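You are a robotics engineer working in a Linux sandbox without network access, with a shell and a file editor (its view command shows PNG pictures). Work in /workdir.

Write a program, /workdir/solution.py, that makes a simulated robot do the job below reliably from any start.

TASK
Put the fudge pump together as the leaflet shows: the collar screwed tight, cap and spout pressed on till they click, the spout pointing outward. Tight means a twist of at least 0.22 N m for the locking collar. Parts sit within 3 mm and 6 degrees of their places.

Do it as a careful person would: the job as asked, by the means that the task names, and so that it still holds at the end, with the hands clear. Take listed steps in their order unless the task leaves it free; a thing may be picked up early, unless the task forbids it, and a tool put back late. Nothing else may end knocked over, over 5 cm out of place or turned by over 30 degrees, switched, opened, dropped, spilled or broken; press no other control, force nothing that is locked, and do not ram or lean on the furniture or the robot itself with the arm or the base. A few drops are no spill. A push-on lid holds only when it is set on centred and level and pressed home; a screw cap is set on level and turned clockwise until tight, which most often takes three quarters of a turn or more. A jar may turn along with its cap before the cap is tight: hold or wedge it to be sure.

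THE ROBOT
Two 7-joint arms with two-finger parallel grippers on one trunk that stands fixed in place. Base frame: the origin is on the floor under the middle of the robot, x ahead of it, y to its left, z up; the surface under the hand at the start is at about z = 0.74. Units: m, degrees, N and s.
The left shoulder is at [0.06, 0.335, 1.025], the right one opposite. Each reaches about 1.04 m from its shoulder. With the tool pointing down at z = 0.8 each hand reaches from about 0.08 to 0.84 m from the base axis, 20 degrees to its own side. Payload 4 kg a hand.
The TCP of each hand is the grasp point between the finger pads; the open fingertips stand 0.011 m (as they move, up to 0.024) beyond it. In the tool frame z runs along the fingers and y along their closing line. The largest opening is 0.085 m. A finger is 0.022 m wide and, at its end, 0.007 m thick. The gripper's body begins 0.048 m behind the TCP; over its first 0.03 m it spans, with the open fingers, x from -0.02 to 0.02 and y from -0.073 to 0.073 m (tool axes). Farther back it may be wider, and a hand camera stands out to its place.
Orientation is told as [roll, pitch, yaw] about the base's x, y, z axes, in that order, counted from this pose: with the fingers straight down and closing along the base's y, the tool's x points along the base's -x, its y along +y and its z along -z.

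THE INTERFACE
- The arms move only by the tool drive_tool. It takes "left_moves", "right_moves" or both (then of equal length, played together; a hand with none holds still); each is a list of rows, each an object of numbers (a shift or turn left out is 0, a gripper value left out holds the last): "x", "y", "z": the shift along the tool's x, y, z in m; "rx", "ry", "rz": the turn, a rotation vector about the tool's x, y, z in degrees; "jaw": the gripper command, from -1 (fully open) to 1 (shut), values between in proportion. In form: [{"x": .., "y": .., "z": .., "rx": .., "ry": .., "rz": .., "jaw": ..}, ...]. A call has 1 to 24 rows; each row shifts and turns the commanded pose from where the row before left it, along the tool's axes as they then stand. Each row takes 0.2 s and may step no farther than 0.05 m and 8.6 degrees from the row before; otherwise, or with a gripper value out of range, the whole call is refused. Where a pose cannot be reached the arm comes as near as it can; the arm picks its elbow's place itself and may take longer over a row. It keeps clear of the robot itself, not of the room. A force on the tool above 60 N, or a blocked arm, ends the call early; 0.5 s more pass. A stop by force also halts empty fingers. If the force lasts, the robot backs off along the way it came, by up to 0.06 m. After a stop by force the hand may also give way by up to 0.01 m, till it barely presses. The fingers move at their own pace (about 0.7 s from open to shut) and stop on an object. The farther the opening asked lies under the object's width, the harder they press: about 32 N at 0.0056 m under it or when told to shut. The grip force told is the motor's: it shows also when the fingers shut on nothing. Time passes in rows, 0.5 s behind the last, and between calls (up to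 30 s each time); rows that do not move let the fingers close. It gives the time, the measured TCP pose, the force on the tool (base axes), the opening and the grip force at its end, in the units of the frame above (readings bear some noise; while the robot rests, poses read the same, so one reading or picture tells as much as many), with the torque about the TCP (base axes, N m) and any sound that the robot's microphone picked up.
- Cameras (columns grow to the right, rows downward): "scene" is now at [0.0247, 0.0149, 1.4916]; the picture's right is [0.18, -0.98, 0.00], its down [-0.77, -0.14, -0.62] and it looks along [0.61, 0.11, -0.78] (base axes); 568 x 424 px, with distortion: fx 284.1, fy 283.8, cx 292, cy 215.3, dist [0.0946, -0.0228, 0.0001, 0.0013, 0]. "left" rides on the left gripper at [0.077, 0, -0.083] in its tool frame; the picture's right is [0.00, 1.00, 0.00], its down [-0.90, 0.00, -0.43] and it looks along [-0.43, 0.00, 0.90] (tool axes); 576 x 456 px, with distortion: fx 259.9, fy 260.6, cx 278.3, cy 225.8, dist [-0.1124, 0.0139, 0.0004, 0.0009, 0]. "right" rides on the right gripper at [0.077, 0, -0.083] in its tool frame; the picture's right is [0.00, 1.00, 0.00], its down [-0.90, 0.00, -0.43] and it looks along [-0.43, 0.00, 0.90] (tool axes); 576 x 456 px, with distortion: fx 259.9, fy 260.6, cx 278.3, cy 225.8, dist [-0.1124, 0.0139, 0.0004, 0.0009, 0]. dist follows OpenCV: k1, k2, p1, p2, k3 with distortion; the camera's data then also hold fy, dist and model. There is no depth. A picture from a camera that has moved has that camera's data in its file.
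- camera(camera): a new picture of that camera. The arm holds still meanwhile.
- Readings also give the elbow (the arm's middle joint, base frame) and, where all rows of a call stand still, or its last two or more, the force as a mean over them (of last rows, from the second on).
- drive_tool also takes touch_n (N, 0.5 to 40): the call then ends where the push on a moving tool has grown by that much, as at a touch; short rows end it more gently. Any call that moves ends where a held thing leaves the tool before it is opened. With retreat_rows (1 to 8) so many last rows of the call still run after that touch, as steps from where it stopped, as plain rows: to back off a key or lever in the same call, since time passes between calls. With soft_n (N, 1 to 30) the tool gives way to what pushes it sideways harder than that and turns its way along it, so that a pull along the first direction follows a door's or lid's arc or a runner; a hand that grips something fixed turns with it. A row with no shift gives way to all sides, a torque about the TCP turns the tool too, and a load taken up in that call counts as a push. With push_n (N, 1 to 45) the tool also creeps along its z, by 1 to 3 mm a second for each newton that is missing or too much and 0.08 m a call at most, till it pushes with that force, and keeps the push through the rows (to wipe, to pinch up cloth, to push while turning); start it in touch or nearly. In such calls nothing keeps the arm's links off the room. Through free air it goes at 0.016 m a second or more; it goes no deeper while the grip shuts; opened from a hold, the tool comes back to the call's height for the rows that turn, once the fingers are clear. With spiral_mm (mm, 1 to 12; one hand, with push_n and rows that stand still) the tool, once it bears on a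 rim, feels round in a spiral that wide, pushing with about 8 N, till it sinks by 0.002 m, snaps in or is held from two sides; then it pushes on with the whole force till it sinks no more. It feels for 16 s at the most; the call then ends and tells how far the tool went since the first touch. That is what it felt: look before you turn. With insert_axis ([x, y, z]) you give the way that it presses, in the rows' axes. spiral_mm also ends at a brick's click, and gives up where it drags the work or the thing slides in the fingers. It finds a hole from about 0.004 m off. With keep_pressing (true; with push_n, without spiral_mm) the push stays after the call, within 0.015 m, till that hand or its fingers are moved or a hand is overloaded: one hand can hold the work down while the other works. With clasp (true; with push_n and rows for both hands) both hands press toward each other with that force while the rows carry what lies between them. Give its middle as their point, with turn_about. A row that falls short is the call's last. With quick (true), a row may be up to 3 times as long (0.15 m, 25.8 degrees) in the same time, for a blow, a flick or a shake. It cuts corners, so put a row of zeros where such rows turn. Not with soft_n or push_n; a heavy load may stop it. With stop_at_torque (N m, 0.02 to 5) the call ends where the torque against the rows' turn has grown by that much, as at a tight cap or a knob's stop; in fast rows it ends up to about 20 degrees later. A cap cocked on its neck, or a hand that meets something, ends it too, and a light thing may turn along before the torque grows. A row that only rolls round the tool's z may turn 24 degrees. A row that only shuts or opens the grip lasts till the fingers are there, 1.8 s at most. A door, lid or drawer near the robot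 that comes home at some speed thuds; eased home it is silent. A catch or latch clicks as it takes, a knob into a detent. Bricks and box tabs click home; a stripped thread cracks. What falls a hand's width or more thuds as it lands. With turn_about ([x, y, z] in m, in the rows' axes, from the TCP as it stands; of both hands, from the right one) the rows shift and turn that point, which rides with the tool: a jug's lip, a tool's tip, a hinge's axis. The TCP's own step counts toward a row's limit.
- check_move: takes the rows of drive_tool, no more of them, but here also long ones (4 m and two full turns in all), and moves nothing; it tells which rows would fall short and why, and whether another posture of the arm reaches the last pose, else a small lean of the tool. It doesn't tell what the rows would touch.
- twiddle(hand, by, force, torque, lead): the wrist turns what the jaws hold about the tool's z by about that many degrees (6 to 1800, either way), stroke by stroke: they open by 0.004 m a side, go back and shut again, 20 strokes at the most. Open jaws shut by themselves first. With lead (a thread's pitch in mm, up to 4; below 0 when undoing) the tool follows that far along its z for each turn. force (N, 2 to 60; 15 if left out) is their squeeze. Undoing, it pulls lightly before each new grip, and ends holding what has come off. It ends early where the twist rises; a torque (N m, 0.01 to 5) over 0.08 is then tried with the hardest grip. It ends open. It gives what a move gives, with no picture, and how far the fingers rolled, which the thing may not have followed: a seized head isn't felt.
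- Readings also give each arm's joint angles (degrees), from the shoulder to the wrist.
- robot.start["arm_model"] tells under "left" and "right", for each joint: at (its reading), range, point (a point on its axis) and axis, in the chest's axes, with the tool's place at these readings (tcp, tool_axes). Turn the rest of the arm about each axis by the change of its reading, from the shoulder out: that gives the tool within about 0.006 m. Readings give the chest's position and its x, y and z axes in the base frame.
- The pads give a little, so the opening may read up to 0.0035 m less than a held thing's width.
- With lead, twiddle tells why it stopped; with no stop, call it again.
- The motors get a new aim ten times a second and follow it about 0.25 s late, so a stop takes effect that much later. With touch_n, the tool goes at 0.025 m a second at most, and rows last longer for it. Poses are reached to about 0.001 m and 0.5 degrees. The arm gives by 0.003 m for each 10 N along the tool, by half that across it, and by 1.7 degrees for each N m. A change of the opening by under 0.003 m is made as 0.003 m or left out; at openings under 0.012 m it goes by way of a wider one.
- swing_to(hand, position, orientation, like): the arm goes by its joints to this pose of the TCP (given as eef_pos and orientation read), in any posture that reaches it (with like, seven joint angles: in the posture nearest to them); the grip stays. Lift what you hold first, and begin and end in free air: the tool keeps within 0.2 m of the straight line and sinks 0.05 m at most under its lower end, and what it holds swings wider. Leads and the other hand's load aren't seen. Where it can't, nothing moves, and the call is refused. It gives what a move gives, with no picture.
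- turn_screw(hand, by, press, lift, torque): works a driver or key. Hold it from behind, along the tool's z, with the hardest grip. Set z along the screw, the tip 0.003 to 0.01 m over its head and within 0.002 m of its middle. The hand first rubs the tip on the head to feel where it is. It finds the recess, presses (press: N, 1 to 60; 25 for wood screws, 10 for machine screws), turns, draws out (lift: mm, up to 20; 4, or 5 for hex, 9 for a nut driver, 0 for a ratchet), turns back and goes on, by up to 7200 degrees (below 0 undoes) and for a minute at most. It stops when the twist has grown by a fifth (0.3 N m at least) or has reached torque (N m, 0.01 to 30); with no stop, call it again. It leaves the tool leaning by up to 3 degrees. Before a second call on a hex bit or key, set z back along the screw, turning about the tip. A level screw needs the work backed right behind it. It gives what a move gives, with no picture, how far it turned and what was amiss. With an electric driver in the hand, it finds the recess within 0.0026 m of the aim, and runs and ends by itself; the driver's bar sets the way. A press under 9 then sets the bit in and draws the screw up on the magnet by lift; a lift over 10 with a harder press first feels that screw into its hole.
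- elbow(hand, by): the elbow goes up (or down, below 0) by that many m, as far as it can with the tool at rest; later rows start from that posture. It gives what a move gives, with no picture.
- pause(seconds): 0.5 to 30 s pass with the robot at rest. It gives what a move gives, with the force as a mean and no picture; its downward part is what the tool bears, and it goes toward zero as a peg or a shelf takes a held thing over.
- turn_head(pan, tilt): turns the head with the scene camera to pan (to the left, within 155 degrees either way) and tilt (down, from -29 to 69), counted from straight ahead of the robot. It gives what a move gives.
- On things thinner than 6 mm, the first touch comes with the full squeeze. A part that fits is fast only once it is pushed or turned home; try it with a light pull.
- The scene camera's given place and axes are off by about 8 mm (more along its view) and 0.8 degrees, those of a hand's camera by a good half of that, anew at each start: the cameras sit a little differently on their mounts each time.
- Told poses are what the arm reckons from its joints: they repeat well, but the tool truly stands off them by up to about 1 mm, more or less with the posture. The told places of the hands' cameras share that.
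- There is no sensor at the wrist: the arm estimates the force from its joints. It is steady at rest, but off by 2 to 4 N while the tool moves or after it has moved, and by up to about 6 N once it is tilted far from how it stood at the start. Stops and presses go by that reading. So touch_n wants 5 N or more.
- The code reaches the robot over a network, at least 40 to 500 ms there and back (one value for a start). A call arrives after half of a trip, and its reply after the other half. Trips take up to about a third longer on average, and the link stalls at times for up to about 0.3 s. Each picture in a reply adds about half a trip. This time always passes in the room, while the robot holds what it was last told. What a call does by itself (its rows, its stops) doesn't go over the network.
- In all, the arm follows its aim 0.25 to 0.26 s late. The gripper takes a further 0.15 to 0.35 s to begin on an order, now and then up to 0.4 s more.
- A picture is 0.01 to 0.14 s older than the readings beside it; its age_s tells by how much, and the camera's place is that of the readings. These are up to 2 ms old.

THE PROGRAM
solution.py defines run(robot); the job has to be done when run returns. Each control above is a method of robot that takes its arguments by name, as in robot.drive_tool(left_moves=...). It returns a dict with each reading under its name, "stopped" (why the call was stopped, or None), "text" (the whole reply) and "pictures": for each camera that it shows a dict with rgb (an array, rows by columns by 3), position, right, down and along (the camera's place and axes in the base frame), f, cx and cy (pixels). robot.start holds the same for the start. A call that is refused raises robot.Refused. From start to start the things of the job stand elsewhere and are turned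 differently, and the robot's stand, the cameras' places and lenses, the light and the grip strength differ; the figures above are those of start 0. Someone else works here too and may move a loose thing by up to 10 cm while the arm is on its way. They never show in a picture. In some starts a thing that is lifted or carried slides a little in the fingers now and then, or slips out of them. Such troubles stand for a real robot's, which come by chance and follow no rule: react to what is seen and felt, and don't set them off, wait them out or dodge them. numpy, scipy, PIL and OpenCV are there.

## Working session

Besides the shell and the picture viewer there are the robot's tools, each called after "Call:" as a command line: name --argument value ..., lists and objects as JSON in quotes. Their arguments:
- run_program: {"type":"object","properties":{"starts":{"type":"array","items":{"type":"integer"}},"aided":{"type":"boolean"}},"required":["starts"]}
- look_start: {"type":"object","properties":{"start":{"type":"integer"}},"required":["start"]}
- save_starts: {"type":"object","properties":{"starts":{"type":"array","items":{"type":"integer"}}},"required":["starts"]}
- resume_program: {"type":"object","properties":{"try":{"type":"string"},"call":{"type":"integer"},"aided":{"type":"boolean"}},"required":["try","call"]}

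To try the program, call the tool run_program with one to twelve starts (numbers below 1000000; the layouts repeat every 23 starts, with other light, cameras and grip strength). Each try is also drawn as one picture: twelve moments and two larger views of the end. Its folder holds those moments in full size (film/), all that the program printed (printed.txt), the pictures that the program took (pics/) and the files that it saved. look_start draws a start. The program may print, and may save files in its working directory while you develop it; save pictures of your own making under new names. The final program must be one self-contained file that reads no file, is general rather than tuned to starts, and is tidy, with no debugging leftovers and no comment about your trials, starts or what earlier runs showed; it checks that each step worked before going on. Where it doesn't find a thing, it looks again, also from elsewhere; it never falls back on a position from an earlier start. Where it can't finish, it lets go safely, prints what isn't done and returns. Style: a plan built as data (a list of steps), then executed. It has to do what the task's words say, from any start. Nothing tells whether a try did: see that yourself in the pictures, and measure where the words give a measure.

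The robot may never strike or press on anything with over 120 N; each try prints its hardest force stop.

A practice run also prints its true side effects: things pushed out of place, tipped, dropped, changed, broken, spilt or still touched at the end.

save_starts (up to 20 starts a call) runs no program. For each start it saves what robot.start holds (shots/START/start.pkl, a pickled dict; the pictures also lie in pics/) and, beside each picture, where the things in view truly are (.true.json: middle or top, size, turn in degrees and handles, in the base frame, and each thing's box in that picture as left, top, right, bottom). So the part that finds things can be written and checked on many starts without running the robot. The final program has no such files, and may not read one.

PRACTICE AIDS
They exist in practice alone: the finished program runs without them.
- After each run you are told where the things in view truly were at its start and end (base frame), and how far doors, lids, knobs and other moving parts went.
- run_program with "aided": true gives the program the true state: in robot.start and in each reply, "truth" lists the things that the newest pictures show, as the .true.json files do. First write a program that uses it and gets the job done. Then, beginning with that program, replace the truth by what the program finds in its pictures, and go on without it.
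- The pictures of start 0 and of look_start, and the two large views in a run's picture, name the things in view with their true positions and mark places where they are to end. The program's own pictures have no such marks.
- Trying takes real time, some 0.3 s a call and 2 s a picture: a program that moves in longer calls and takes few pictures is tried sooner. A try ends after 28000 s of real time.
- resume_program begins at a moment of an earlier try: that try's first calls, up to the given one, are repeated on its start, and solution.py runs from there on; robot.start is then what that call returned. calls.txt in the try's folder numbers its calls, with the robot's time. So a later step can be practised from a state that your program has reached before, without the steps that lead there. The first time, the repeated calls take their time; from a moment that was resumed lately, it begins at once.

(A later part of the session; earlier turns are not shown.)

```bash
cd /workdir; cat src/25_search.py
```

```text
# ---------------------------------------------------------------- finding things

@dataclass(eq=False)
class Handle:
    """A round stretch by which a part can be held; in mm and degrees."""
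    width: float
    span: tuple              # its lower and upper end
    lows: tuple              # heights to try for the pads' lowest corner
    lean: float = None       # the lean of the hand that suits the pump best; none: only for moving the part aside
    rests: tuple = (0,)      # tilts of the stretch at which the part can be set down, the best first
    bearings: tuple = ()     # the sides from which to take it, the best first; none: from any side
    foot: tuple = (0, 0, 0)  # where its heights count from, in the part's frame
    pitch: float = 0         # how far it is turned from the part's z toward its x

    @property
    def pose(self):
        return frame(turn(Y, self.pitch), np.multiply(self.foot, MM))

    @property
    def middle(self):
        return carry(self.pose, np.mean(self.span) * MM * Z[None])[0]

    def fits(self, opening):
        return abs(opening - self.width * MM) < 4 * MM

    def levers(self, points):
        """How far points of the part lie beside this stretch."""
        return np.linalg.norm(carry(inverse(self.pose), points)[:, :2], axis=1)

    def squared(self, held):
        """The part's pose in the tool frame once the pads have centred this stretch between them."""
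        axis, middle = (held @ self.pose)[:3, 2], carry(held, self.middle[None])[0]
        rotation = aligned(axis, unit(axis * (1, 0, 1))) @ held[:3, :3]
        return frame(rotation, middle * (1, 0, 1) - rotation @ self.middle)


@dataclass
class Goal:
    """Poses that will do for a part, their costs, and from how far above it comes down."""
    poses: np.ndarray
    costs: np.ndarray
    rise: float


@dataclass(frozen=True)
class Seat:
    """Where a part goes, in the frame of the pump's body; in mm and degrees."""
    x: float
    home: float              # height of its foot in the finished pump
    mouths: tuple            # heights at which it has to be threaded in or on
    let_go: float = None     # height at which the hand leaves it, if not at home
    drops: bool = False      # it falls from there, into the body
    click: float = 0         # force that presses it home as it is set on, in N
    sure: float = 0.3        # the likeness from which it counts as seen there
    play: float = 3          # how high over home it may be seen
    feel: bool = True        # it may be rubbed round on a rim to find its way
    yaws: tuple = tuple(range(0, 360, 15))
    yaw_cost: float = 0

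    @property
    def end(self):
        return self.home if self.let_go is None else self.let_go

    @property
    def snag(self):
        """A part that stops this far short, in m, bears on a rim."""
        return np.clip((self.mouths[-1] - self.end) / 2, 3.5, 8) * MM

    def local(self, height, yaw=0):
        return shift(np.array([self.x, 0, height]) * MM) @ spin(yaw)


@dataclass(eq=False)
class Thing:
    """A thing on the table: how to search for it, how to hold it, and where it was last seen."""
    name: str
    shape: Shape
    anchor: tuple            # its most telling point, in mm
    tilts: tuple = ()        # how it may lie besides upright, as turns about its x
    rolls: int = 1           # headings to try about its own z
    grid: float = 3.0        # search step in mm
    facing: float = 180      # how far its x may point from straight ahead
    sure: float = 0.22       # the likeness from which it counts as seen
    handles: tuple = ()
    seat: Seat = None
    round: bool = True       # turning it about its z changes nothing that matters
    flips: bool = False      # either end may be up
    gripped: Shape = None    # how it looks between the fingers, if not as on the table
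    pose: np.ndarray = None
    clicked: bool = False
    vain: tuple = ()         # places where it seemed to be, but was not to be had

    @property
    def pivot(self):
        return np.multiply(self.anchor, MM)

    @property
    def place(self):
        return carry(self.pose, self.pivot[None])[0]

    def forget(self):
        self.vain, self.pose = (*self.vain, self.place), None

    def rests(self):
        """Poses in which it may rest with its anchor over the origin."""
        rolled = turn(Z, np.arange(self.rolls) * 360 / self.rolls)
        rotations = list(rolled)
        for angle in self.tilts:
            if 0 < angle < 20:
                rotations += [turn(turn(Z, way) @ X, angle) @ roll for way in range(0, 360, 60) for roll in rolled]
            else:
                ways = max(self.rolls, int(np.ptp(self.shape.skin[:, 2]) / MM / 3) + 4)
                rotations += list(turn(Z, np.arange(ways) * 360 / ways) @ turn(X, angle))
        rotations = np.array([rotation for rotation in rotations if abs(heading(rotation[:, 0])) <= self.facing])
        places = -rotations @ self.pivot
        places[:, 2] = -(rotations @ self.shape.skin.T)[:, 2].min(1)
        return frame(rotations, places)


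def presence(thing, points, views):
    """How much the pictures hint at such a thing around points, in the fainter views that show them."""
    levels = np.full((len(views), len(points)), np.nan)
    for level, view in zip(levels, views):
        pixels = view.lens.pixels(carry(inverse(view.pose), points))
        found = view.at(view.evidence(thing.shape.colour, thing.grid ** 2 / 2), pixels)
        level[:] = np.where(found[:, 3] > 0, found[:, 2] / view.ONE, np.nan)
    levels, counts = np.sort(levels, 0), np.isfinite(levels).sum(0)
    return np.where(counts >= min(2, len(views)), levels[np.maximum(counts - 1, 0) // 3, np.arange(len(points))], 0)


def distinct(poses, scores, pivot, count, apart):
    """The best poses, no two of them alike."""
    order = np.argsort(-scores)[:4000]
    marks = carry(poses[order], np.array([pivot, pivot + 0.02 * Z])).reshape(len(order), -1)
    chosen, left = [], np.ones(len(order), bool)
    while left.any() and len(chosen) < count:
        chosen.append(np.argmax(left))
        left &= np.linalg.norm(marks - marks[chosen[-1]], axis=1) > apart
    return poses[order[chosen]]


def climbed(shape, poses, views, sigmas, blurs, pivot, axes=np.eye(3), stiffness=0.0):
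    """Each pose moved uphill in likeness by ever finer random steps, and its likeness there."""
    random, drift = np.random.default_rng(0), np.zeros((len(poses), 1, 6))
    scales = np.r_[np.multiply(sigmas[:3], MM), np.radians(sigmas[3:])][:, None] * np.kron(np.eye(2), axes.T)
    for size, blur in zip(np.geomspace(1, 0.15, len(blurs)), blurs):
        steps = random.normal(size=(40, 6)) * size
        trials = drift + np.r_[steps, -steps]
        scores = likeness(shape, nudged(poses[:, None], trials @ scales, pivot).reshape(-1, 4, 4), views, blur, 64)
        losses = stiffness * (trials ** 2).sum(2) - scores.reshape(len(poses), -1)
        drift = np.take_along_axis(trials, np.argsort(losses, 1)[:, :8, None], 1).mean(1, keepdims=True)
    poses = nudged(poses, drift[:, 0] @ scales, pivot)
    return poses, likeness(shape, poses, views, blurs[-1])


def searched(thing, views, area, floor):
    """Likely poses of a thing resting in the area (low and high corner), and their likeness."""
    places = np.stack(np.meshgrid(*[np.arange(a, b, thing.grid * MM) for a, b in zip(*area)]), -1).reshape(-1, 2)
    places, rests = np.c_[places, floor(places)], thing.rests()
    heights = carry(rests, thing.pivot[None])[:, 0, 2].round(2)
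    shape, pivot, blur = thing.shape, thing.pivot, 0.7 * thing.grid

    def best_of(poses):
        return distinct(poses, likeness(shape, poses, views, blur, 32), pivot, 12, 3 * thing.grid * MM)

    poses = []
    for height in np.unique(heights):
        hints, these = presence(thing, places + height * Z, views), rests[heights == height]
        seeds = np.argsort(-hints)[:min(6000, 120000 // len(these), (hints > 0.01).sum())]
        if len(seeds):
            poses.append(best_of((shift(places[seeds])[:, None] @ these).reshape(-1, 4, 4)))
    if not poses:
        return np.zeros((0, 4, 4)), np.zeros(0)
    poses = best_of(np.concatenate(poses))
    swing = min(2 * np.degrees(thing.grid * MM / np.linalg.norm(shape.skin - pivot, axis=1).max()), 12)
    step, tipping, blurs = 0.8 * thing.grid, swing * bool(thing.tilts), np.repeat([blur, blur, 1.4, 1.0], 3)
    flat, flat_scores = climbed(shape, poses, views, (step, step, 0, 0, 0, swing), blurs, pivot)
    free, free_scores = climbed(shape, poses, views, (step, step, step, tipping, tipping, swing), blurs, pivot)
    lowest = carry(free, shape.skin)[..., 2].min(1)
    afloat = np.maximum(TABLE - 2 * MM - lowest, 0) + np.maximum(lowest - floor(free[:, :2, 3]) - 1.5 * BOARD, 0)
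    square = np.where(tilt(flat).round() % 90 == 0, 1.1, 1)
    return np.r_[flat, free], np.r_[flat_scores * square, free_scores - 20 * afloat]


def unspun(old, new, pivot):
    """The pose nearest to the old one that has the new one's axis and place."""
    rotation = aligned(old[:3, 2], new[:3, 2]) @ old[:3, :3]
    return frame(rotation, carry(new, pivot[None])[0] - rotation @ pivot)


class Scene:
    """What stands where."""
    AREA = np.array([(0.33, -0.55), (0.92, 0.62)])

    def __init__(self, things):
        self.named = {thing.name: thing for thing in things}
        self.pump = self.named["body"]
        self.things = list(things)

    def known(self, skip=()):
        return [thing for thing in self.things if thing.pose is not None and thing not in skip]

    def floor(self, places, skip=()):
        """Height of the table, of a board, or of the pump's foot or cover at places."""
        heights = np.full(len(places), TABLE)
        for thing, level in product(self.known(skip), (TABLE + BOARD, TABLE + 103 * MM)):
            if thing.shape.colour == "teal" or thing is self.pump:
                under = carry(inverse(thing.pose), np.c_[places, np.full(len(places), level - 1.5 * MM)])
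                inside = thing.shape.distance(under) < 0
                heights[inside] = np.maximum(heights[inside], level)
        return heights

    def clearance(self, spheres, skip=()):
        """The least gap between each set of spheres and the table, the trunk or a thing; exact up to 30 mm."""
        centres, radii = spheres.reshape(-1, 4)[:, :3], spheres.reshape(-1, 4)[:, 3]
        gaps = np.minimum(centres[:, 2] - TABLE, np.hypot(centres[:, 0], centres[:, 1]) - 0.16) - radii
        for thing in self.known(skip):
            skin, near = carry(thing.pose, thing.shape.skin), np.arange(len(gaps))
            for k in (2, 1, 0):
                beyond = np.abs(centres[near, k] - (skin[:, k].min() + skin[:, k].max()) / 2) - np.ptp(skin[:, k]) / 2
                near = near[beyond < radii[near] + 0.03]
            distances = thing.shape.distance(carry(inverse(thing.pose), centres[near]))
            gaps[near] = np.minimum(gaps[near], distances - radii[near])
        return gaps.reshape(spheres.shape[:-1]).min(-1)

    def room(self, tools, spheres, skip=()):
        """The clearance of spheres that ride with the tool, at each of its poses."""
        chunks = np.array_split(tools.reshape(-1, 4, 4), tools.size // 6400 + 1)
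        gaps = [self.clearance(placed(chunk, spheres), skip) for chunk in chunks]
        return np.concatenate(gaps).reshape(tools.shape[:-2])

    def only(self, thing, views):
        """The views, with all other things but the boards masked."""
        others = [other for other in self.known([thing]) if other.shape.colour != "teal"]
        return [view.exclude(others) for view in views]

    def overlap(self, thing, pose):
        """How deep a thing would cut into another at that pose."""
        skin = carry(pose, thing.shape.skin)
        return max([-other.shape.distance(carry(inverse(other.pose), skin)).min() for other in self.known([thing])
                    if other.shape.colour != "teal"] + [0])

    def find(self, thing, views, nearby=False):
        """Searches the table, or only around the thing's last place; tells whether it was found."""
        areas = thing.place[:2] + np.multiply.outer((0.02, 0.14), [(-1, -1), (1, 1)]) if nearby else [self.AREA]
        masked, floor = self.only(thing, views), lambda places: self.floor(places, [thing])
        poses, scores = map(np.concatenate, zip(*[searched(thing, masked, area, floor) for area in areas]))
        scores = scores - [60 * max(self.overlap(thing, pose) - 1.5 * MM, 0) for pose in poses]
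        poses, scores = poses[scores >= thing.sure], scores[scores >= thing.sure]
        if len(poses):
            for place in thing.vain:
                scores -= 0.15 * (np.linalg.norm(carry(poses, thing.pivot[None])[:, 0] - place, axis=1) < 0.015)
            thing.pose = poses[scores.argmax()]
            self.refit(thing, views)
        return bool(len(poses))

    def refit(self, thing, views):
        """Corrects a thing's pose by a few millimetres at most."""
        flat = tilt(thing.pose) < 0.3
        sigmas = (2, 2, 0.3, 0.01, 0.01, 2) if flat else (2, 2, 1.5, 3, 3, 3)
        thing.pose = refined(thing.shape, thing.pose, self.only(thing, views), sigmas, thing.pivot)

    def gone(self, thing, views):
        """Whether the views show the thing's place, and not the thing."""
        views = [view for view in self.only(thing, views) if view.shows(carry(thing.pose, thing.shape.skin)) > 0.7]
        return bool(views) and likeness(thing.shape, thing.pose[None], views, 2.5)[0] < 0.4 * thing.sure

    def update(self, views, skip=()):
        """Follows whatever has been moved; tells whether anything was."""
        places = {thing: thing.place for thing in self.known(skip) if self.gone(thing, views)}
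        for thing in places:
            self.find(thing, views, nearby=True)
        return any(np.linalg.norm(thing.place - place) > 6 * MM for thing, place in places.items())
```

```bash
cd /workdir; cat src/30_arm.py src/40_planning.py
```

```text
# ---------------------------------------------------------------- the arms

SLACK = 12 * MM       # how much wider than a handle the fingers open
STANDOFF = 45 * MM    # how far the hand stands back before and after a grasp
SAG = 0.3             # how far a held part may swing down between the pads, in radians


class Setback(Exception):
    """Something did not go as it should; the step may be tried again."""


class Refusal(Setback):
    """The robot would not make a move."""


def backed(tool, by):
    return tool @ shift(-by * Z)


def raised(pose, by):
    return shift(by * Z) @ pose


def row(by, twist):
    return dict(zip(("x", "y", "z", "rx", "ry", "rz"), map(float, (*by, *twist))))


class Arm:
    """One arm: its readings, its kinematics and its plain motions."""
    DOWN = np.diag([-1.0, 1, -1])
    SWIVELS = (0, 35, -35)
    MARGINS = np.array([10, 6, 10, 5, 10, 3, 10])

    def __init__(self, robot, side):
        self.robot, self.side, self.reply = robot, side, robot.start
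        model = robot.start["arm_model"][side]
        chest = frame(np.array(robot.start["chest axes"]).T, robot.start["chest position"])
        self.at = np.array(model["at"])
        self.low, self.high = np.array(model["range"]).T + np.outer((1, -1), self.MARGINS)
        self.low[5] = 5
        self.points, self.axes = carry(chest, np.array(model["point"])), unit(model["axis"] @ chest[:3, :3].T)
        self.tool = chest @ frame(np.array(model["tool_axes"]).T, model["tcp"])
        self.shoulder = self.points[1]
        self.mount, self.parked, self.sounds = MOUNT, False, ""
        self.load, self.handle, self.held, self.misses = None, None, None, 0

    def read(self, name):
        return np.array(self.reply[f"{self.side}_{name}"], float)

    @property
    def pose(self):
        axes = Rotation.from_euler("xyz", self.read("orientation"), degrees=True).as_matrix() @ self.DOWN
        return frame(axes, self.read("eef_pos"))

    @property
    def joints(self):
        return self.read("joint angles")

    @property
    def opening(self):
        return float(self.read("gripper_width"))

    def forward(self, joints):
        """Tool poses, joint places and joint axes for rows of joint angles."""
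        rotation, offset = np.tile(np.eye(3), (len(joints), 1, 1)), np.zeros((len(joints), 3))
        points, axes = [], []
        for point, axis, angle in zip(self.points, self.axes, (joints - self.at).T):
            points.append(rotation @ point + offset)
            axes.append(rotation @ axis)
            rotation = rotation @ turn(axis, angle)
            offset = points[-1] - rotation @ point
        return frame(rotation, offset) @ self.tool, np.stack(points, 1), np.stack(axes, 1)

    def solve(self, tools, swivel):
        """Elbow-up joint angles for tool poses at a given roll of the upper arm, and how awkward they are."""
        joints = np.tile([0.0, 45, swivel, 65, 0, 65, 0], (len(tools), 1))
        joints[:, 0] = heading(tools[:, :3, 3] - 0.31 * tools[:, :3, 2] - self.shoulder) * self.axes[0, 2]
        busy, reached = np.arange(len(tools)), np.zeros(len(tools), bool)
        for _ in range(25):
            now, points, axes = self.forward(joints[busy])
            twist = Rotation.from_matrix(tools[busy, :3, :3] @ np.swapaxes(now[:, :3, :3], 1, 2)).as_rotvec()
            error = np.c_[tools[busy, :3, 3] - now[:, :3, 3], 0.25 * twist]
            slopes = np.concatenate([np.cross(axes, now[:, None, :3, 3] - points), 0.25 * axes], 2)
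            slopes[:, 2] = 0
            step = np.linalg.solve(slopes @ np.swapaxes(slopes, 1, 2) + 2e-4 * np.eye(7), slopes @ error[..., None])
            step = np.degrees(step[..., 0] / np.maximum(np.abs(step).max(1), 1))
            joints[busy] = wrapped(joints[busy] + step)
            joints[:, 1::2] = np.clip(joints[:, 1::2], self.low[1::2], self.high[1::2])
            reached[busy] = np.linalg.norm(error, axis=1) < 0.3 * MM
            busy = busy[~reached[busy]]
            if not len(busy):
                break
        room = np.minimum(joints - self.low, self.high - joints)
        cost = (np.maximum(1 - room / 22, 0) ** 2).sum(1) * 2 + abs(swivel) / 100
        return joints, np.where(reached & (room >= 0).all(1), cost, np.inf)

    def forearm(self, joints):
        """Spheres (centre and radius) that cover the forearm."""
        points = self.forward(joints)[1]
        centres = np.linspace(points[:, 3], points[:, 5], 5, axis=1)
        return np.concatenate([centres, np.full(centres.shape[:2] + (1,), 0.06)], 2)

    def bulk(self):
        """Spheres that cover the hand and what it holds, however that may sag, in the tool frame."""
        spheres = hand_spheres(self.opening)
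        if self.load:
            skin = self.load.shape.skin
            spheres = np.r_[spheres, np.c_[carry(self.held, skin), 2 * MM + SAG * self.handle.levers(skin)]]
        return spheres

    def call(self, control, **arguments):
        """Runs a control; gives the reason why it stopped early, if it did."""
        try:
            self.reply = getattr(self.robot, control)(**arguments)
        except self.robot.Refused as refusal:
            raise Refusal(f"{control} was refused: {refusal}")
        self.sounds += str(self.reply.get("heard") or "")
        return self.reply["stopped"]

    def rest(self):
        self.call("pause", seconds=0.5)

    def drive(self, rows, **options):
        self.parked = False
        for first in range(0, len(rows), 24):
            stop = self.call("drive_tool", **{f"{self.side}_moves": rows[first:first + 24]}, **options)
            if stop:
                return stop

    def glide(self, goal, step=0.02, **options):
        """A straight move to a tool pose, then a rest."""
        change = inverse(self.pose) @ goal
        twist = Rotation.from_matrix(change[:3, :3]).as_rotvec(degrees=True)
        count = int(max(np.linalg.norm(change[:3, 3]) / step, np.linalg.norm(twist) / 6)) + 1
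        shifts = change[:3, 3] / count @ turn(twist, np.arange(count) / count)
        stop = self.drive([row(by, twist / count) for by in shifts], **options)
        self.rest()
        return stop

    def miss(self, goal):
        return float(np.linalg.norm(self.pose[:3, 3] - goal[:3, 3]))

    def reach(self, goal, within=0.6 * MM, **options):
        """A straight move through free air, corrected by the readings."""
        for _ in range(4):
            if self.glide(goal, **options):
                raise Setback("the hand was stopped on its way")
            if self.miss(goal) < within:
                return
        if self.miss(goal) > within + 3 * MM:
            raise Setback("the arm fell short")

    def swing(self, joints, goal=None, halvings=4):
        """A move by the joints. A long one is made in halves, and so is one that the robot refuses."""
        self.parked = False
        if np.abs(joints - self.joints)[:6].max() < 45 or not halvings:
            tool = self.forward(joints[None])[0][0] if goal is None else goal
            angles = Rotation.from_matrix(tool[:3, :3] @ self.DOWN).as_euler("xyz", degrees=True)
            try:
                if self.call("swing_to", hand=self.side, position=tool[:3, 3].tolist(), orientation=angles.tolist(),
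                             like=joints.tolist()):
                    raise Setback("the arm was stopped on its way")
                return
            except Refusal:
                if not halvings:
                    raise
        self.swing((self.joints + joints) / 2, None, halvings - 1)
        self.swing(joints, goal, halvings - 1)

    def jaw(self, opening):
        self.drive([{"jaw": float(np.clip(1 - 2 * opening / OPEN, -1, 1))}])
        self.rest()

    def open_wide(self):
        if self.opening < OPEN - 2 * MM:
            self.jaw(OPEN)

    def check_load(self):
        if not self.handle.fits(self.opening):
            raise Setback(f"the {self.load.name} has slipped out of the fingers")

    def above(self, tool):
        return self.pose[2, 3] - tool[2, 3]

    def heard_click(self):
        return "snap" in self.sounds or "click" in self.sounds

    def picture(self):
        self.rest()
        return self.robot.camera(camera=self.side)["pictures"][self.side]

    def look(self):
        return View(self.picture(), self.pose, self.mount, self.opening)

    def upthrust(self):
        return self.read("contact_force")[2]

    def torque(self):
        return self.read("moment")[2]

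    def orbit(self, centre, angle, **options):
        """Turns the tool about the vertical through a point."""
        count = int(abs(angle) / 5.2) + 1
        change = inverse(self.pose) @ shift(centre) @ spin(angle / count) @ shift(-centre) @ self.pose
        twist = Rotation.from_matrix(change[:3, :3]).as_rotvec(degrees=True)
        return self.drive([row(change[:3, 3], twist)] * count, **options)

    def feel(self):
        """Feels round for a hole under what the hand holds, and lets it sink."""
        self.drive([{}, {}], push_n=8, spiral_mm=3, insert_axis=(-self.pose[2, :3]).tolist())
        self.rest()

    def press(self, force):
        """Goes straight down till the hand bears so much more."""
        self.glide(raised(self.pose, -force * 1.1 * MM), 1.5 * MM, touch_n=force)

    def ease(self, idle):
        """Takes the push off, till the hand bears no more than it did in free air or begins to rise."""
        for _ in range(6):
            excess, before = self.upthrust() - idle, self.pose
            if excess < 3:
                break
            self.glide(raised(before, excess / 1.8 * MM))
            if excess < 6 and self.above(before) > 0.5 * MM:
                break

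    def release(self, idle):
        """Lets the load go where it rests, and draws the hand back."""
        self.ease(idle)
        self.load.pose = self.pose @ self.held
        self.jaw(self.handle.width * MM + SLACK)
        self.load = None
        self.glide(backed(self.pose, STANDOFF), 0.01)
# ---------------------------------------------------------------- choosing poses and ways

HOVER = 12 * MM       # how high over a mouth a part arrives, even if it sags
CRUISE = 0.88         # nothing that stands loose on the table is this high
LEANS = (0, 12, 24, 35, 45, 60, 75, 82, 90, *range(105, 346, 15))


@dataclass
class Choice:
    """One way to do something with an arm."""
    cost: float = np.inf
    arm: Arm = None
    swivel: float = 0
    tool: np.ndarray = None
    index: int = 0


def cheapest(choices):
    return min(choices, key=lambda choice: choice.cost, default=Choice())


def holds(handle):
    """Tool poses that hold a handle from bearing 0, with their costs."""
    tip, axis = fingertip(handle.width * MM), np.outer(np.linspace(*handle.span, 16), Z) * MM
    lean, low, back = np.array(list(product(LEANS, handle.lows, (0, 4, 7, -3))), float).T
    height = low + 11 * (np.abs(np.cos(np.radians(lean))) + np.abs(np.sin(np.radians(lean))))
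    tools = backed(frame(leaning(0, lean), np.c_[-back, 0 * back, height] * MM), tip - 11 * MM)
    x, _, z = np.moveaxis(carry(inverse(tools), axis), 2, 0)
    purchase = np.clip(np.min([11 * MM - np.abs(x), tip - z, z - tip + 37 * MM], 0), 0, 5 * MM).sum(1)
    purchase /= purchase.max()
    unhandy = 4 if handle.lean is None else np.abs(wrapped(lean - handle.lean)) / 12
    costs = np.minimum(unhandy, 4) + np.abs(back) / 5 + 3 * (1 - purchase)
    return tools[purchase > 0.3], costs[purchase > 0.3]


def stood_back(tools):
    """Poses from which the camera sees what lies under the held part."""
    return shift(-0.045 * (tools[..., :3, 0] + tools[..., :3, 2]) * (1, 1, 0)) @ tools


class Planner:
    def __init__(self, scene, arms):
        self.scene, self.arms = scene, arms
        self.random, self.whim = np.random.default_rng(0), 0.0

    def whims(self, count):
        """Random costs, so that a step that is tried again is tried differently."""
        return self.whim * self.random.random(count)

    def crowding(self, tools, opening, skip=()):
        """The cost of coming to tool poses with the fingers so far open: infinite if the hand would touch."""
        hand = hand_spheres(opening)
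        costs = np.where(self.scene.room(tools, hand, skip) >= 0, 0, np.inf)
        free = tools[costs == 0]
        way = np.array([backed(free, 0.008), backed(free, 0.02), backed(free, STANDOFF)])
        astray = shift(3 * MM * np.array([X, -X, Y, -Y]))[:, None] @ free
        gaps = self.scene.room(np.r_[way, astray], hand, skip)
        costs[costs == 0] = np.where(gaps[:3].min(0) >= 0, np.maximum(-gaps[3:].min(0), 0) / MM * 1.5, np.inf)
        return costs + self.whims(len(tools))

    def options(self, arms, stations, costs, skip=()):
        """For each arm and each tool pose of the first station, the best way through all stations."""
        usable, choices = np.flatnonzero(np.isfinite(costs)), []
        for arm in arms if len(usable) else ():
            totals = []
            for swivel in arm.SWIVELS:
                joints, awkward = map(np.array, zip(*[arm.solve(station[usable], swivel) for station in stations]))
                smooth = np.abs(np.diff(joints, axis=0)).max(axis=(0, 2), initial=0) < 90
                gaps = np.min([self.scene.clearance(arm.forearm(way), skip) for way in joints], 0)
                total = costs[usable] + awkward.max(0) + 40 * np.maximum(0.07 - gaps, 0)
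                totals.append(np.where(smooth & (gaps > 0.022), total, np.inf))
            choices += [Choice(total.min(), arm, arm.SWIVELS[total.argmin()], stations[0][k], k)
                        for k, total in zip(usable, np.transpose(totals)) if np.isfinite(total.min())]
        return choices

    def seat_goal(self, part, handle, _):
        seat = part.seat
        rise = (seat.mouths[0] - seat.end) * MM + HOVER + SAG * handle.levers(part.shape.skin).max()
        return Goal(self.scene.pump.pose @ seat.local(seat.end, seat.yaws), seat.yaw_cost * np.abs(seat.yaws), rise)

    def table_goal(self, part, handle, held):
        """Ways to rest a held part on free places of the table."""
        axis = (held @ handle.pose)[:3, 2]
        lean = np.degrees(np.arctan2(axis[0], -axis[2]))
        leans = [(wrapped(lean + side * rest), 2 * rank) for rank, rest in enumerate(handle.rests) for side in (1, -1)]
        lean, unsteady = min(leans, key=lambda option: option[1] + 10 * (not -50 < option[0] < 60))
        poses = frame(leaning(np.arange(0, 360, 30), lean)) @ held
        skins = carry(poses, part.shape.skin)
        middles = (skins.min(1) + skins.max(1)) / 2
        middles[:, 2] = skins[..., 2].min(1)
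        radius = np.linalg.norm((skins[0] - middles[0])[:, :2], axis=1).max()
        places = np.array(list(product(np.arange(0.39 + radius, 0.7, 0.02), np.arange(-0.4, 0.5, 0.02), [TABLE])))
        spokes = turn(Z, np.arange(0, 360, 15)) @ X
        costs = 5 * np.linalg.norm(places[:, :2] - (0.5, self.scene.pump.pose[1, 3]), axis=1)
        for reach, height, cost in ((radius / 3, 0.012, 50), (radius, 0.012, 50), (radius + 0.02, 0.012, 2),
                                    (radius + 0.05, 0.06, 2), (radius + 0.07, 0.11, 2)):
            ring = places[:, None] + reach * spokes + height * Z
            costs += cost * (self.scene.clearance(np.dstack([ring, np.full(ring.shape[:2], 0.011)]), [part]) < 0)
        best = np.argsort(costs + self.whims(len(costs)))[:3]
        poses = shift(places[best, None] - middles) @ poses
        return Goal(poses.reshape(-1, 4, 4), np.repeat(costs[best], len(middles)) + unsteady, 0.04)

    def placing(self, arm, part, handle, held, goal):
        """The best of a goal's poses for a part that sits so in the hand."""
        tools = goal.poses @ inverse(held)
        costs = goal.costs + self.crowding(tools, handle.width * MM + SLACK, [part])
        over = raised(tools, goal.rise)
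        return cheapest(self.options([arm], [backed(tools, STANDOFF), tools, over, stood_back(over)], costs, [part]))

    def grasps(self, part, handles):
        """Ways to take a part, the best first: choice, handle, the part's pose, and a mark that like grasps share."""
        poses, grasps = [part.pose], []
        if part.flips and tilt(part.pose) > 45:
            poses.append(part.pose @ frame(turn(X, 180), part.shape.skin[:, 2].max() * Z))
        for pose, handle in product(poses, handles):
            forms, costs = holds(handle)
            stretch = pose @ handle.pose
            bearings = np.array(handle.bearings or heading(stretch[2, :3]) + np.arange(0, 360, 15))
            tools = (stretch @ spin(bearings) @ forms[:, None]).reshape(-1, 4, 4)
            costs = np.add.outer(costs, 0.4 * bool(handle.bearings) * np.arange(len(bearings))).ravel()
            steep = np.flatnonzero(tools[:, 2, 2] < -0.55)
            tools, kinds = tools[steep], steep // len(bearings) if part.round else steep
            costs = costs[steep] + self.crowding(tools, handle.width * MM + SLACK) + 2 * np.abs(tools[:, 2, 1])
            grasps += [(choice, handle, pose, (choice.arm, handle, kinds[choice.index]))
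                       for choice in self.options(self.arms, [tools, backed(tools, STANDOFF)], costs)]
        return sorted(grasps, key=lambda grasp: grasp[0].cost)

    def picking(self, part, aside=False):
        """The best grasp from which a part can be brought to its seat, or else aside to a free place."""
        handles = [handle for handle in part.handles if aside or handle.lean is not None]
        best, least, tried = None, np.inf, set()
        for choice, handle, pose, kind in self.grasps(part, handles):
            if choice.cost >= least or len(tried) > (20 if best else 150):
                break
            if kind not in tried:
                tried.add(kind)
                held = inverse(choice.tool) @ pose
                goal = (self.table_goal if aside else self.seat_goal)(part, handle, held)
                total = choice.cost + self.placing(choice.arm, part, handle, held, goal).cost
                if total < least:
                    best, least = (choice, handle, pose), total
        return best

    def viewpoints(self, point, skip, count, straight=False):
        """Places well apart, or straight above a point, from which one hand's camera sees it."""
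        arm = min(self.arms, key=lambda arm: np.linalg.norm(arm.shoulder - point) + 0.04 * arm.parked)
        bearing = heading(point - arm.shoulder)
        offsets = ((0,), (0,)) if straight else ((-0.13, -0.06, 0, 0.04), (-0.07, 0, 0.07))
        lean, ahead, aside, height = np.array(list(product((15, 35, 55), *offsets, (0.995, 1.03, 1.07, 1.11)))).T
        eyes = np.c_[ahead, aside, height] @ turn(Z, bearing).T + point * (1, 1, 0)
        tools = frame(leaning(bearing, lean), eyes) @ shift(-MOUNT[:3, 3])
        sight = carry(inverse(tools @ MOUNT), point[None])[:, 0]
        rays = np.linspace(point + 0.02 * unit(eyes - point), eyes, 30, axis=1)
        blocked = self.scene.clearance(np.dstack([rays, np.full(rays.shape[:2], 0.008)]), skip) < 0
        costs = 15 * (height - 0.995) + (lean - 15) / 30 + 3 * blocked + self.whims(len(tools))
        costs[(sight[:, 1] / sight[:, 2] < -0.3) | (sight[:, 1] / sight[:, 2] > 0.4)] += 4
        costs[self.scene.room(tools, hand_spheres(OPEN)) < 0.02] = np.inf
        choices, chosen = self.options([arm], [tools], costs), []
        while choices and len(chosen) < count:
            chosen.append(min(choices, key=lambda choice: choice.cost + sum(
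                40 * max(0.13 - np.linalg.norm(eyes[choice.index] - eyes[other.index]), 0) for other in chosen)))
        return chosen

    def gaps(self, arm, way):
        """Clearance and lowest point of the arm and its load at rows of joint angles."""
        hand = placed(arm.forward(way)[0], arm.bulk())
        return (self.scene.clearance(np.concatenate([hand, arm.forearm(way)], 1), [arm.load]),
                (hand[..., 2] - hand[..., 3]).min(1))

    def route(self, arm, goal, swivel):
        """Joint angles to pass on the way to a tool pose: up, across, and down."""
        joints, cost = arm.solve(goal[None], swivel)
        if not np.isfinite(cost[0]):
            raise Setback("that place is out of reach")
        ends, tools = np.array([arm.joints, joints[0]]), np.array([arm.pose, goal])
        end_gaps, lowest = self.gaps(arm, ends)
        inward = unit((arm.shoulder - tools[:, :3, 3]) * (1, 1, 0))
        best, most = None, 0
        levels, pulls = CRUISE + np.arange(0, 0.17, 0.03), (0, 0.06, 0.12, 0.2)
        for level, *pull in sorted(product(levels, pulls, pulls), key=sum):
            moves = np.outer(np.maximum(level - lowest, 0), Z) + np.c_[pull] * inward
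            vias = np.array([arm.solve(via[None], end[2])[0][0] for via, end in zip(shift(moves) @ tools, ends)])
            vias = np.clip(ends + wrapped(vias - ends), arm.low, arm.high)
            across = np.linspace(*vias, int(np.abs(vias[1] - vias[0]).max() / 4) + 3)
            gaps, heights = self.gaps(arm, np.r_[np.linspace(ends, vias, 10).reshape(-1, 7), across])
            safe = min((gaps[:20].reshape(-1, 2) - np.minimum(end_gaps - 2 * MM, 5 * MM)).min() * 8 + 5 * MM,
                       gaps[20:].min(), heights[20:].min() - CRUISE + 0.03)
            if safe > most:
                best, most = [*vias, ends[1]], safe
            if safe >= 0.018:
                break
        if best is None:
            raise Setback("there is no free way")
        return best
```

```bash
cd /workdir; cat src/50_job.py
```

```text
# ---------------------------------------------------------------- doing the job

TOUCH = 7             # the rise in force that counts as a touch, in N
BEARING = 30          # how hard the hand bears on the collar while it turns it, in N
TIGHT = 0.26          # the twist from which the collar counts as tight, in N m
STROKE = 120          # how far the collar is turned in one grip, in degrees
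LEAD = 2              # how far it sinks with each turn, in mm


class Worker:
    """Gets about, looks at things, and takes and leaves them."""

    def __init__(self, robot, things):
        self.arms = [Arm(robot, "left"), Arm(robot, "right")]
        self.scene = Scene(things)
        self.pump = self.scene.pump
        self.planner = Planner(self.scene, self.arms)
        self.views = []

    def travel(self, arm, goal, swivel=0):
        for other in self.arms:
            if other is not arm:
                self.park(other)
        self.move(arm, goal, swivel)

    def move(self, arm, goal, swivel):
        *vias, last = self.planner.route(arm, goal, swivel)
        for via in vias:
            if min(np.abs(via - arm.joints).max(), np.abs(via - last).max()) > 1:
                arm.swing(via)
        arm.swing(last, goal)
        arm.rest()

    def park(self, arm):
        if not arm.parked:
            self.move(arm, frame(leaning(0, 10), (0.36, 1.4 * arm.shoulder[1], 1.02)), 0)
            arm.parked = True

    def survey(self):
        """Pictures of the whole table."""
        views, height = [], 0.93 + max(self.pump.shape.skin[:, 2].max() - 0.12, 0)
        stops = [(0.41, 0.13), (0.56, 0.13), (0.71, 0.13), (0.71, 0.39), (0.56, 0.39), (0.41, 0.39)]
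        for arm in self.arms:
            shots = []
            for x, y in stops:
                place = (x - 0.01 * self.planner.whim, 0.03 + y * np.sign(arm.shoulder[1]), height)
                self.travel(arm, frame(leaning(0, 10 + (x > 0.7) * (15 + 200 * (height - 0.93))), place))
                arm.open_wide()
                shots.append((arm.picture(), arm.pose))
            if arm.mount is MOUNT:
                arm.mount = calibrated_mount([picture for picture, _ in shots])
            views += [View(picture, tool, arm.mount, OPEN) for picture, tool in shots]
        return views

    def take_stock(self, *_):
        """Finds the things whose places are not known."""
        self.views = []
        views = self.survey()
        self.scene.update(views)
        for thing in self.scene.things:
            if thing.pose is None:
                self.scene.find(thing, views)
        if self.pump.pose is None:
            raise Setback("the pump's body is not to be seen")

    def look_round(self, point, skip, count=3, straight=False):
        """New views of a point, by which all things in sight but those to skip are followed."""
        self.views = []
        for choice in self.planner.viewpoints(point, skip, count, straight):
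            self.travel(choice.arm, choice.tool, choice.swivel)
            choice.arm.open_wide()
            self.views.append(choice.arm.look())
        if not self.views:
            raise Setback("there is no place to look from")
        self.scene.update(self.views, skip)

    def inspect(self, thing):
        """Finds a thing anew from close by: first where it was, then further off, then anywhere."""
        for _ in range(4):
            if thing.pose is None:
                self.take_stock()
            if thing.pose is None:
                break
            place = thing.place
            self.look_round(place, [thing])
            if not self.scene.find(thing, self.views, nearby=True):
                thing.forget()
            elif np.linalg.norm(thing.place - place) < 0.025:
                return
        raise Setback(f"the {thing.name} is not to be seen")

    def sight_pump(self, views):
        """Corrects the pump's pose."""
        self.pump.pose[2, 3] = TABLE
        if self.scene.gone(self.pump, views):
            self.scene.find(self.pump, views, nearby=True)
            raise Setback("the pump has been moved")
        self.scene.refit(self.pump, views)
        self.pump.pose = levelled(self.pump.pose)

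    def sight_load(self, arm, view):
        """Corrects where the held part sits between the fingers, which may have let it slide or swing."""
        part, pivot, views = arm.load, arm.handle.middle, [view.exclude([])]
        shape, pose = part.gripped or part.shape, arm.pose @ arm.held
        closing, along = arm.pose[:3, 1], (pose @ arm.handle.pose)[:3, 2]
        axes = np.c_[np.cross(closing, along), closing, along]
        sigmas = np.array([3, 0.3, 2, 0.3, 6 * bool(part.tilts), 4 * (not part.round)]) + 0.01
        swings = np.array([0, -1, 1, -2, 2] if part.tilts else [0]) * 0.25
        swung = nudged(pose, np.outer(swings, np.r_[0, 0, 0, closing]), pivot)
        slid = climbed(shape.seen_from(pose, view), swung, views, sigmas, np.repeat([4, 2.5, 1.5], 4), pivot, axes, 0.01)
        fits = [refined(shape, start, views, 0.4 * sigmas, pivot, axes) for start in (pose, *slid[0])]
        stayed, *moved = (likeness(shape.seen_from(fit, view), fit[None], views, 1.0)[0] for fit in fits)
        part.pose = fits[np.argmax([max(1.15 * stayed, stayed + 0.04), *moved - 0.08 * np.abs(swings)])]
        arm.held = inverse(arm.pose) @ part.pose

    def grasp(self, part, choice, handle, pose):
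        """Comes to a handle, looks once more, shuts the fingers on it and lifts the part."""
        arm, part.pose = choice.arm, pose
        self.travel(arm, backed(choice.tool, STANDOFF + 0.01), choice.swivel)
        arm.jaw(handle.width * MM + SLACK)
        view = arm.look()
        if self.scene.update([view], [part]) or self.scene.gone(part, [view]):
            raise Setback("something has been moved")
        self.scene.refit(part, self.views + [view])
        if part.round:
            part.pose = unspun(pose, part.pose, handle.middle)
        tool = unspun(pose, part.pose, handle.middle) @ inverse(pose) @ choice.tool
        arm.reach(backed(tool, 0.025))
        if arm.glide(tool, 0.005, touch_n=TOUCH + 1):
            if arm.miss(tool) > 3 * MM:
                raise Setback(f"the fingers met something on the way to the {part.name}")
            arm.glide(raised(arm.pose, 1.5 * MM))
        elif arm.miss(tool) > 0.8 * MM:
            arm.glide(tool)
        arm.jaw(0)
        if arm.opening < 4 * MM:
            part.forget()
        if not handle.fits(arm.opening):
            raise Setback(f"the fingers did not shut on the {part.name} as they should")
        arm.load, arm.handle, arm.misses = part, handle, 0
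        arm.held = handle.squared(inverse(arm.pose) @ part.pose)
        self.lift(arm)
        return arm

    def lift(self, arm):
        """Raises the hand straight up till it and its load are clear of everything."""
        rises = np.arange(0.03, 0.15, 0.01)
        clear = self.scene.room(raised(arm.pose, rises[:, None]), arm.bulk(), [arm.load]) > 4 * MM
        arm.glide(raised(arm.pose, rises[np.argmax(clear)]), 0.01)
        arm.check_load()

    def carry_over(self, arm, goal):
        """Brings the load to where the camera sees the goal; gives the index of the pose chosen."""
        choice = self.planner.placing(arm, arm.load, arm.handle, arm.held, goal)
        if not np.isfinite(choice.cost):
            raise Setback(f"the {arm.load.name} cannot be set down as it sits in the hand")
        self.travel(arm, stood_back(raised(goal.poses[choice.index], goal.rise) @ inverse(arm.held)), choice.swivel)
        arm.check_load()
        return choice.index

    def set_down(self, arm):
        """Leaves the load on a free place of the table."""
        goal = self.planner.table_goal(arm.load, arm.handle, arm.held)
        pose = goal.poses[self.carry_over(arm, goal)]
        self.sight_load(arm, arm.look())
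        arm.reach(raised(pose, goal.rise) @ inverse(arm.held), 2 * MM)
        idle = arm.upthrust()
        arm.glide(raised(pose, -4 * MM) @ inverse(arm.held), 0.003, touch_n=TOUCH)
        arm.release(idle)

    def move_aside(self, part):
        found = self.planner.picking(part, aside=True)
        if not found:
            raise Setback(f"the {part.name} cannot be grasped where it lies")
        self.set_down(self.grasp(part, *found))

    def holder(self, part):
        return next((arm for arm in self.arms if arm.load is part), None)

    def recover(self):
        """Notes what the hands still hold, and takes them back from whatever they are at."""
        for arm in self.arms:
            if arm.parked:
                continue
            arm.rest()
            hemmed = self.planner.gaps(arm, arm.joints[None])[0][0] < 0.012
            if arm.load:
                arm.load.pose = arm.pose @ arm.held
                if not arm.handle.fits(arm.opening):
                    arm.load.pose[2, 3], arm.load = TABLE, None
            if hemmed and arm.load:
                self.lift(arm)
            elif hemmed:
                arm.jaw(min(arm.opening + SLACK * (arm.read("finger_force") > 3), OPEN))
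                arm.glide(backed(arm.pose, STANDOFF), 0.01)

    def stand_clear(self, *_):
        for arm in self.arms:
            if arm.load:
                self.set_down(arm)
        for arm in self.arms:
            self.park(arm)


class Fitter(Worker):
    """The actions that the plan names. Each can be run again after a setback, and leaves out what is done."""

    def on_seat(self, part, height, yaw=0):
        return self.pump.pose @ part.seat.local(height, yaw)

    def near_seat(self, part):
        return part.pose is not None and np.linalg.norm((part.pose - self.on_seat(part, 0))[:2, 3]) < 0.03

    def sight_seat(self, part):
        """Looks for a part on its seat; gives its height over home and its yaw, or None if it is not there."""
        seat, before = part.seat, part.pose
        part.pose = self.on_seat(part, seat.home, heading(before[:3, 0]) - heading(self.pump.pose[:3, 0]))
        self.look_round(part.place, [part, self.pump], 1 if seat.drops else 3, seat.drops)
        self.sight_pump(self.views)
        home, views = self.on_seat(part, seat.home), [view.exclude([]) for view in self.views]
        shape = part.shape if seat.drops else part.shape.plus(self.pump.shape, inverse(seat.local(seat.home)), False)
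        rises, yaws = (0,) if seat.drops else (0, 3, 6, 9), (0,) if part.round else range(0, 360, 6)
        starts = np.array([raised(home, rise * MM) @ spin(yaw) for rise in rises for yaw in yaws])
        starts = starts[np.argsort(-likeness(shape, starts, views, 2))[:4]]
        sigmas = (0.7, 0.7, 0 if seat.drops else 1.5, 0, 0, 0 if part.round else 3)
        fits, scores = climbed(shape, starts, views, sigmas, np.repeat([2, 1.4, 1], 3), np.zeros(3))
        fit = fits[scores.argmax()]
        rise = (fit - home)[2, 3]
        if scores.max() < seat.sure or not -5 * MM < rise < 10 * MM:
            part.pose = before
            return None
        part.pose = fit
        return rise, wrapped(heading(fit[:3, 0]) - heading(home[:3, 0]))

    def take(self, part):
        """Grasps a part that is not on its seat yet, if need be by way of a free place on the table."""
        seat, arm = part.seat, self.holder(part)
        if arm and arm.misses < 2:
            return
        if arm:
            self.set_down(arm)
        seen = self.near_seat(part) and self.sight_seat(part)
        if seen and (seat.drops or seen[0] < (seat.end - seat.home + 3) * MM) and (part.clicked or not seat.click):
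            return
        for _ in range(4):
            if not seen:
                self.inspect(part)
            found, seen = self.planner.picking(part), None
            if found:
                return self.grasp(part, *found)
            self.move_aside(part)
        raise Setback(f"the {part.name} cannot be brought to the pump")

    def gauge(self, ball):
        """The fingers tell which of the two balls it is."""
        arm = self.holder(ball)
        if arm:
            ball.seat, ball.gripped = SMALL_VALVE if arm.opening < arm.handle.width * MM else LARGE_VALVE

    def make_room(self, *_):
        """Moves aside the parts that the finished pump would hem in."""
        finished = Thing("finished pump", FINISHED, (0, 0, 0), pose=self.pump.pose)
        for part in self.scene.known():
            if part.seat and np.linalg.norm((part.place - self.pump.place)[:2]) < 0.2:
                self.scene.things.append(finished)
                hemmed = not self.planner.picking(part, aside=True)
                self.scene.things.remove(finished)
                if hemmed:
                    self.inspect(part)
                    self.move_aside(part)

    def rod_offset(self, view):
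        """How far the top of the plunger's rod stands beside the barrel's axis."""
        top = self.pump.pose @ shift(np.array([BARREL, 0, ROD_TOP]) * MM)
        fit = climbed(ROD, top[None], [view], (1.5, 1.5, 0, 0, 0, 0), (2, 2, 1.5, 1, 1), np.zeros(3))[0][0]
        return (refined(ROD, fit, [view], (1, 1, 0.2, 0.5, 0.5, 0.01), np.zeros(3)) - top)[:3, 3] * (1, 1, 0)

    def line_up(self, arm):
        """Brings the load to just over its last mouth; gives its yaw there."""
        part, seat = arm.load, arm.load.seat
        yaw = seat.yaws[self.carry_over(arm, self.planner.seat_goal(part, arm.handle, arm.held))]
        view = arm.look()
        self.sight_load(arm, view)
        if len(seat.mouths) == 1:
            self.sight_pump([view])
        offset = shift(self.rod_offset(view) if seat.mouths == (ROD_TOP,) else np.zeros(3))
        for mouth in seat.mouths:
            arm.reach(offset @ self.on_seat(part, mouth + 9, yaw) @ inverse(arm.held))
            arm.check_load()
            view = arm.look()
            self.sight_load(arm, view)
            if mouth != seat.mouths[0]:
                self.pump.pose = levelled(refined(self.pump.shape, self.pump.pose, [view],
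                                                  (1, 1, 0.2, 0.01, 0.01, 1), self.pump.pivot))
            arm.reach(offset @ self.on_seat(part, mouth + 4, yaw) @ inverse(arm.held), 0.4 * MM)
        return yaw

    def put(self, part):
        """Lowers a held part onto its seat and leaves it there."""
        arm, seat = self.holder(part), part.seat
        if not arm:
            return
        arm.misses += 1
        end = self.on_seat(part, seat.end, self.line_up(arm)) @ inverse(arm.held)
        idle, arm.sounds = arm.upthrust(), ""
        arm.glide(end if seat.drops else raised(end, -5 * MM), 0.003, touch_n=TOUCH)
        if arm.above(end) > 3 * MM and seat.feel and not arm.heard_click():
            arm.feel()
        if seat.click and arm.above(end) < seat.snag:
            arm.press(seat.click)
        short, part.clicked = arm.above(end), arm.heard_click()
        if not part.clicked and (short > seat.snag or seat.click):
            arm.ease(idle)
            raise Setback(f"the {part.name} stopped {short / MM:.1f} mm short of its seat")
        arm.release(idle)

    def wind(self, arm, axis, idle):
        """Turns the gripped collar on by a stroke; tells whether it is tight.

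        The torque reading is rough, so each stop is put to the test by a few small turns more.
        """
        start, left = heading(arm.pose[:3, 0]), STROKE
        arm.drive([{}] * 5, push_n=BEARING)
        while left > 10 and arm.orbit(axis, -left, push_n=BEARING, stop_at_torque=0.28):
            arm.drive([{}] * 5, push_n=BEARING)
            torques = []
            while len(torques) < 3 and max(torques, default=0) < 2 * TIGHT:
                arm.orbit(axis, -4, push_n=BEARING)
                torques.append(arm.torque() - idle)
            if np.mean(torques) > TIGHT:
                return True
            left = STROKE - (start - heading(arm.pose[:3, 0])) % 360
        return False

    def tighten(self, collar):
        """Screws the collar down, bearing on it so that the body cannot turn along."""
        seat, handle = collar.seat, collar.handles[0]
        opening, yaws = handle.width * MM + 2 * SLACK, np.arange(0.0, 360, 15)
        grip = backed(frame(leaning(0, 0), (handle.span[0] + 1) * MM * Z), fingertip(handle.width * MM))
        stations = [self.on_seat(collar, seat.end, yaws - turned) @ grip for turned in np.linspace(0, STROKE + 12, 3)]
        costs = self.planner.crowding(stations[0], opening, [collar])
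        choice = cheapest(self.planner.options(self.arms, [raised(stations[0], 0.025), *stations], costs))
        if not np.isfinite(choice.cost):
            raise Setback("the collar cannot be reached from above")
        arm, torques, tight = choice.arm, [], False
        self.travel(arm, choice.tool, choice.swivel)
        arm.jaw(opening)
        idle = arm.upthrust()
        for height in np.maximum(seat.end - np.arange(15) * STROKE / 360 * LEAD, seat.home):
            self.sight_pump([arm.look()])
            torques.append(arm.torque())
            arm.reach(self.on_seat(collar, height, yaws[choice.index]) @ grip, 0.8 * MM)
            torques.append(arm.torque())
            arm.jaw(0)
            if not handle.fits(arm.opening):
                raise Setback("the fingers did not shut on the collar")
            tight = self.wind(arm, self.on_seat(collar, 0)[:3, 3], np.mean(torques))
            arm.ease(idle)
            arm.jaw(opening)
            if tight:
                break
        arm.glide(raised(arm.pose, 0.025), 0.01)
        if not tight:
            raise Setback("the collar does not come tight")

    def turn_spout(self, spout):
        """Turns the spout outward on its tube by its level pipe, and presses it home if the grip allows."""
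        seen, width = self.sight_seat(spout), 12 * MM
        if not seen:
            raise Setback("the spout is not on its tube")
        centre, off = self.on_seat(spout, spout.seat.end), seen[1]
        along, side, lean = np.array(list(product((7, 20, 32), (0, 180), (0, 15, 30, -15)))).T
        grips = backed(frame(leaning(side, lean), np.c_[along, 0 * along, 0 * along + 57] * MM), 0.013)
        stations = [centre @ spin(off * share) @ grips for share in (1, 0.5, 0)]
        costs = (along > 7) * 5 + np.abs(lean) / 15
        costs += sum(self.planner.crowding(station, width + SLACK, [spout]) for station in stations)
        choice = cheapest(self.planner.options(self.arms, [backed(stations[0], STANDOFF), *stations], costs))
        if not np.isfinite(choice.cost):
            raise Setback("the spout cannot be reached from above")
        arm = choice.arm
        self.travel(arm, choice.tool, choice.swivel)
        arm.jaw(width + SLACK)
        arm.reach(stations[0][choice.index], step=0.006, touch_n=TOUCH + 3)
        idle, arm.sounds = arm.upthrust(), ""
        arm.jaw(0)
        if abs(arm.opening - width) > 3 * MM:
            raise Setback("the fingers did not shut on the spout")
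        arm.orbit(centre[:3, 3], -off)
        arm.rest()
        if along[choice.index] == 7:
            arm.press(30)
            arm.ease(idle)
        arm.jaw(width + SLACK)
        arm.glide(backed(arm.pose, STANDOFF), 0.01)
        spout.pose = centre
        return arm.heard_click()

    def click_outward(self, spout):
        if not any(self.turn_spout(spout) for _ in range(3)):
            raise Setback("the spout does not click")

    def accept(self, part):
        """Checks by sight that a part sits at home; from then on it counts as a piece of the pump."""
        seen = self.sight_seat(part)
        if not seen or seen[0] > part.seat.play * MM or abs(seen[1]) > 6 and not part.round:
            raise Setback(f"the {part.name} is not seen in its place")
        if not part.seat.drops:
            self.pump.shape = self.pump.shape.plus(part.shape, part.seat.local(part.seat.home))
        self.scene.things.remove(part)
```

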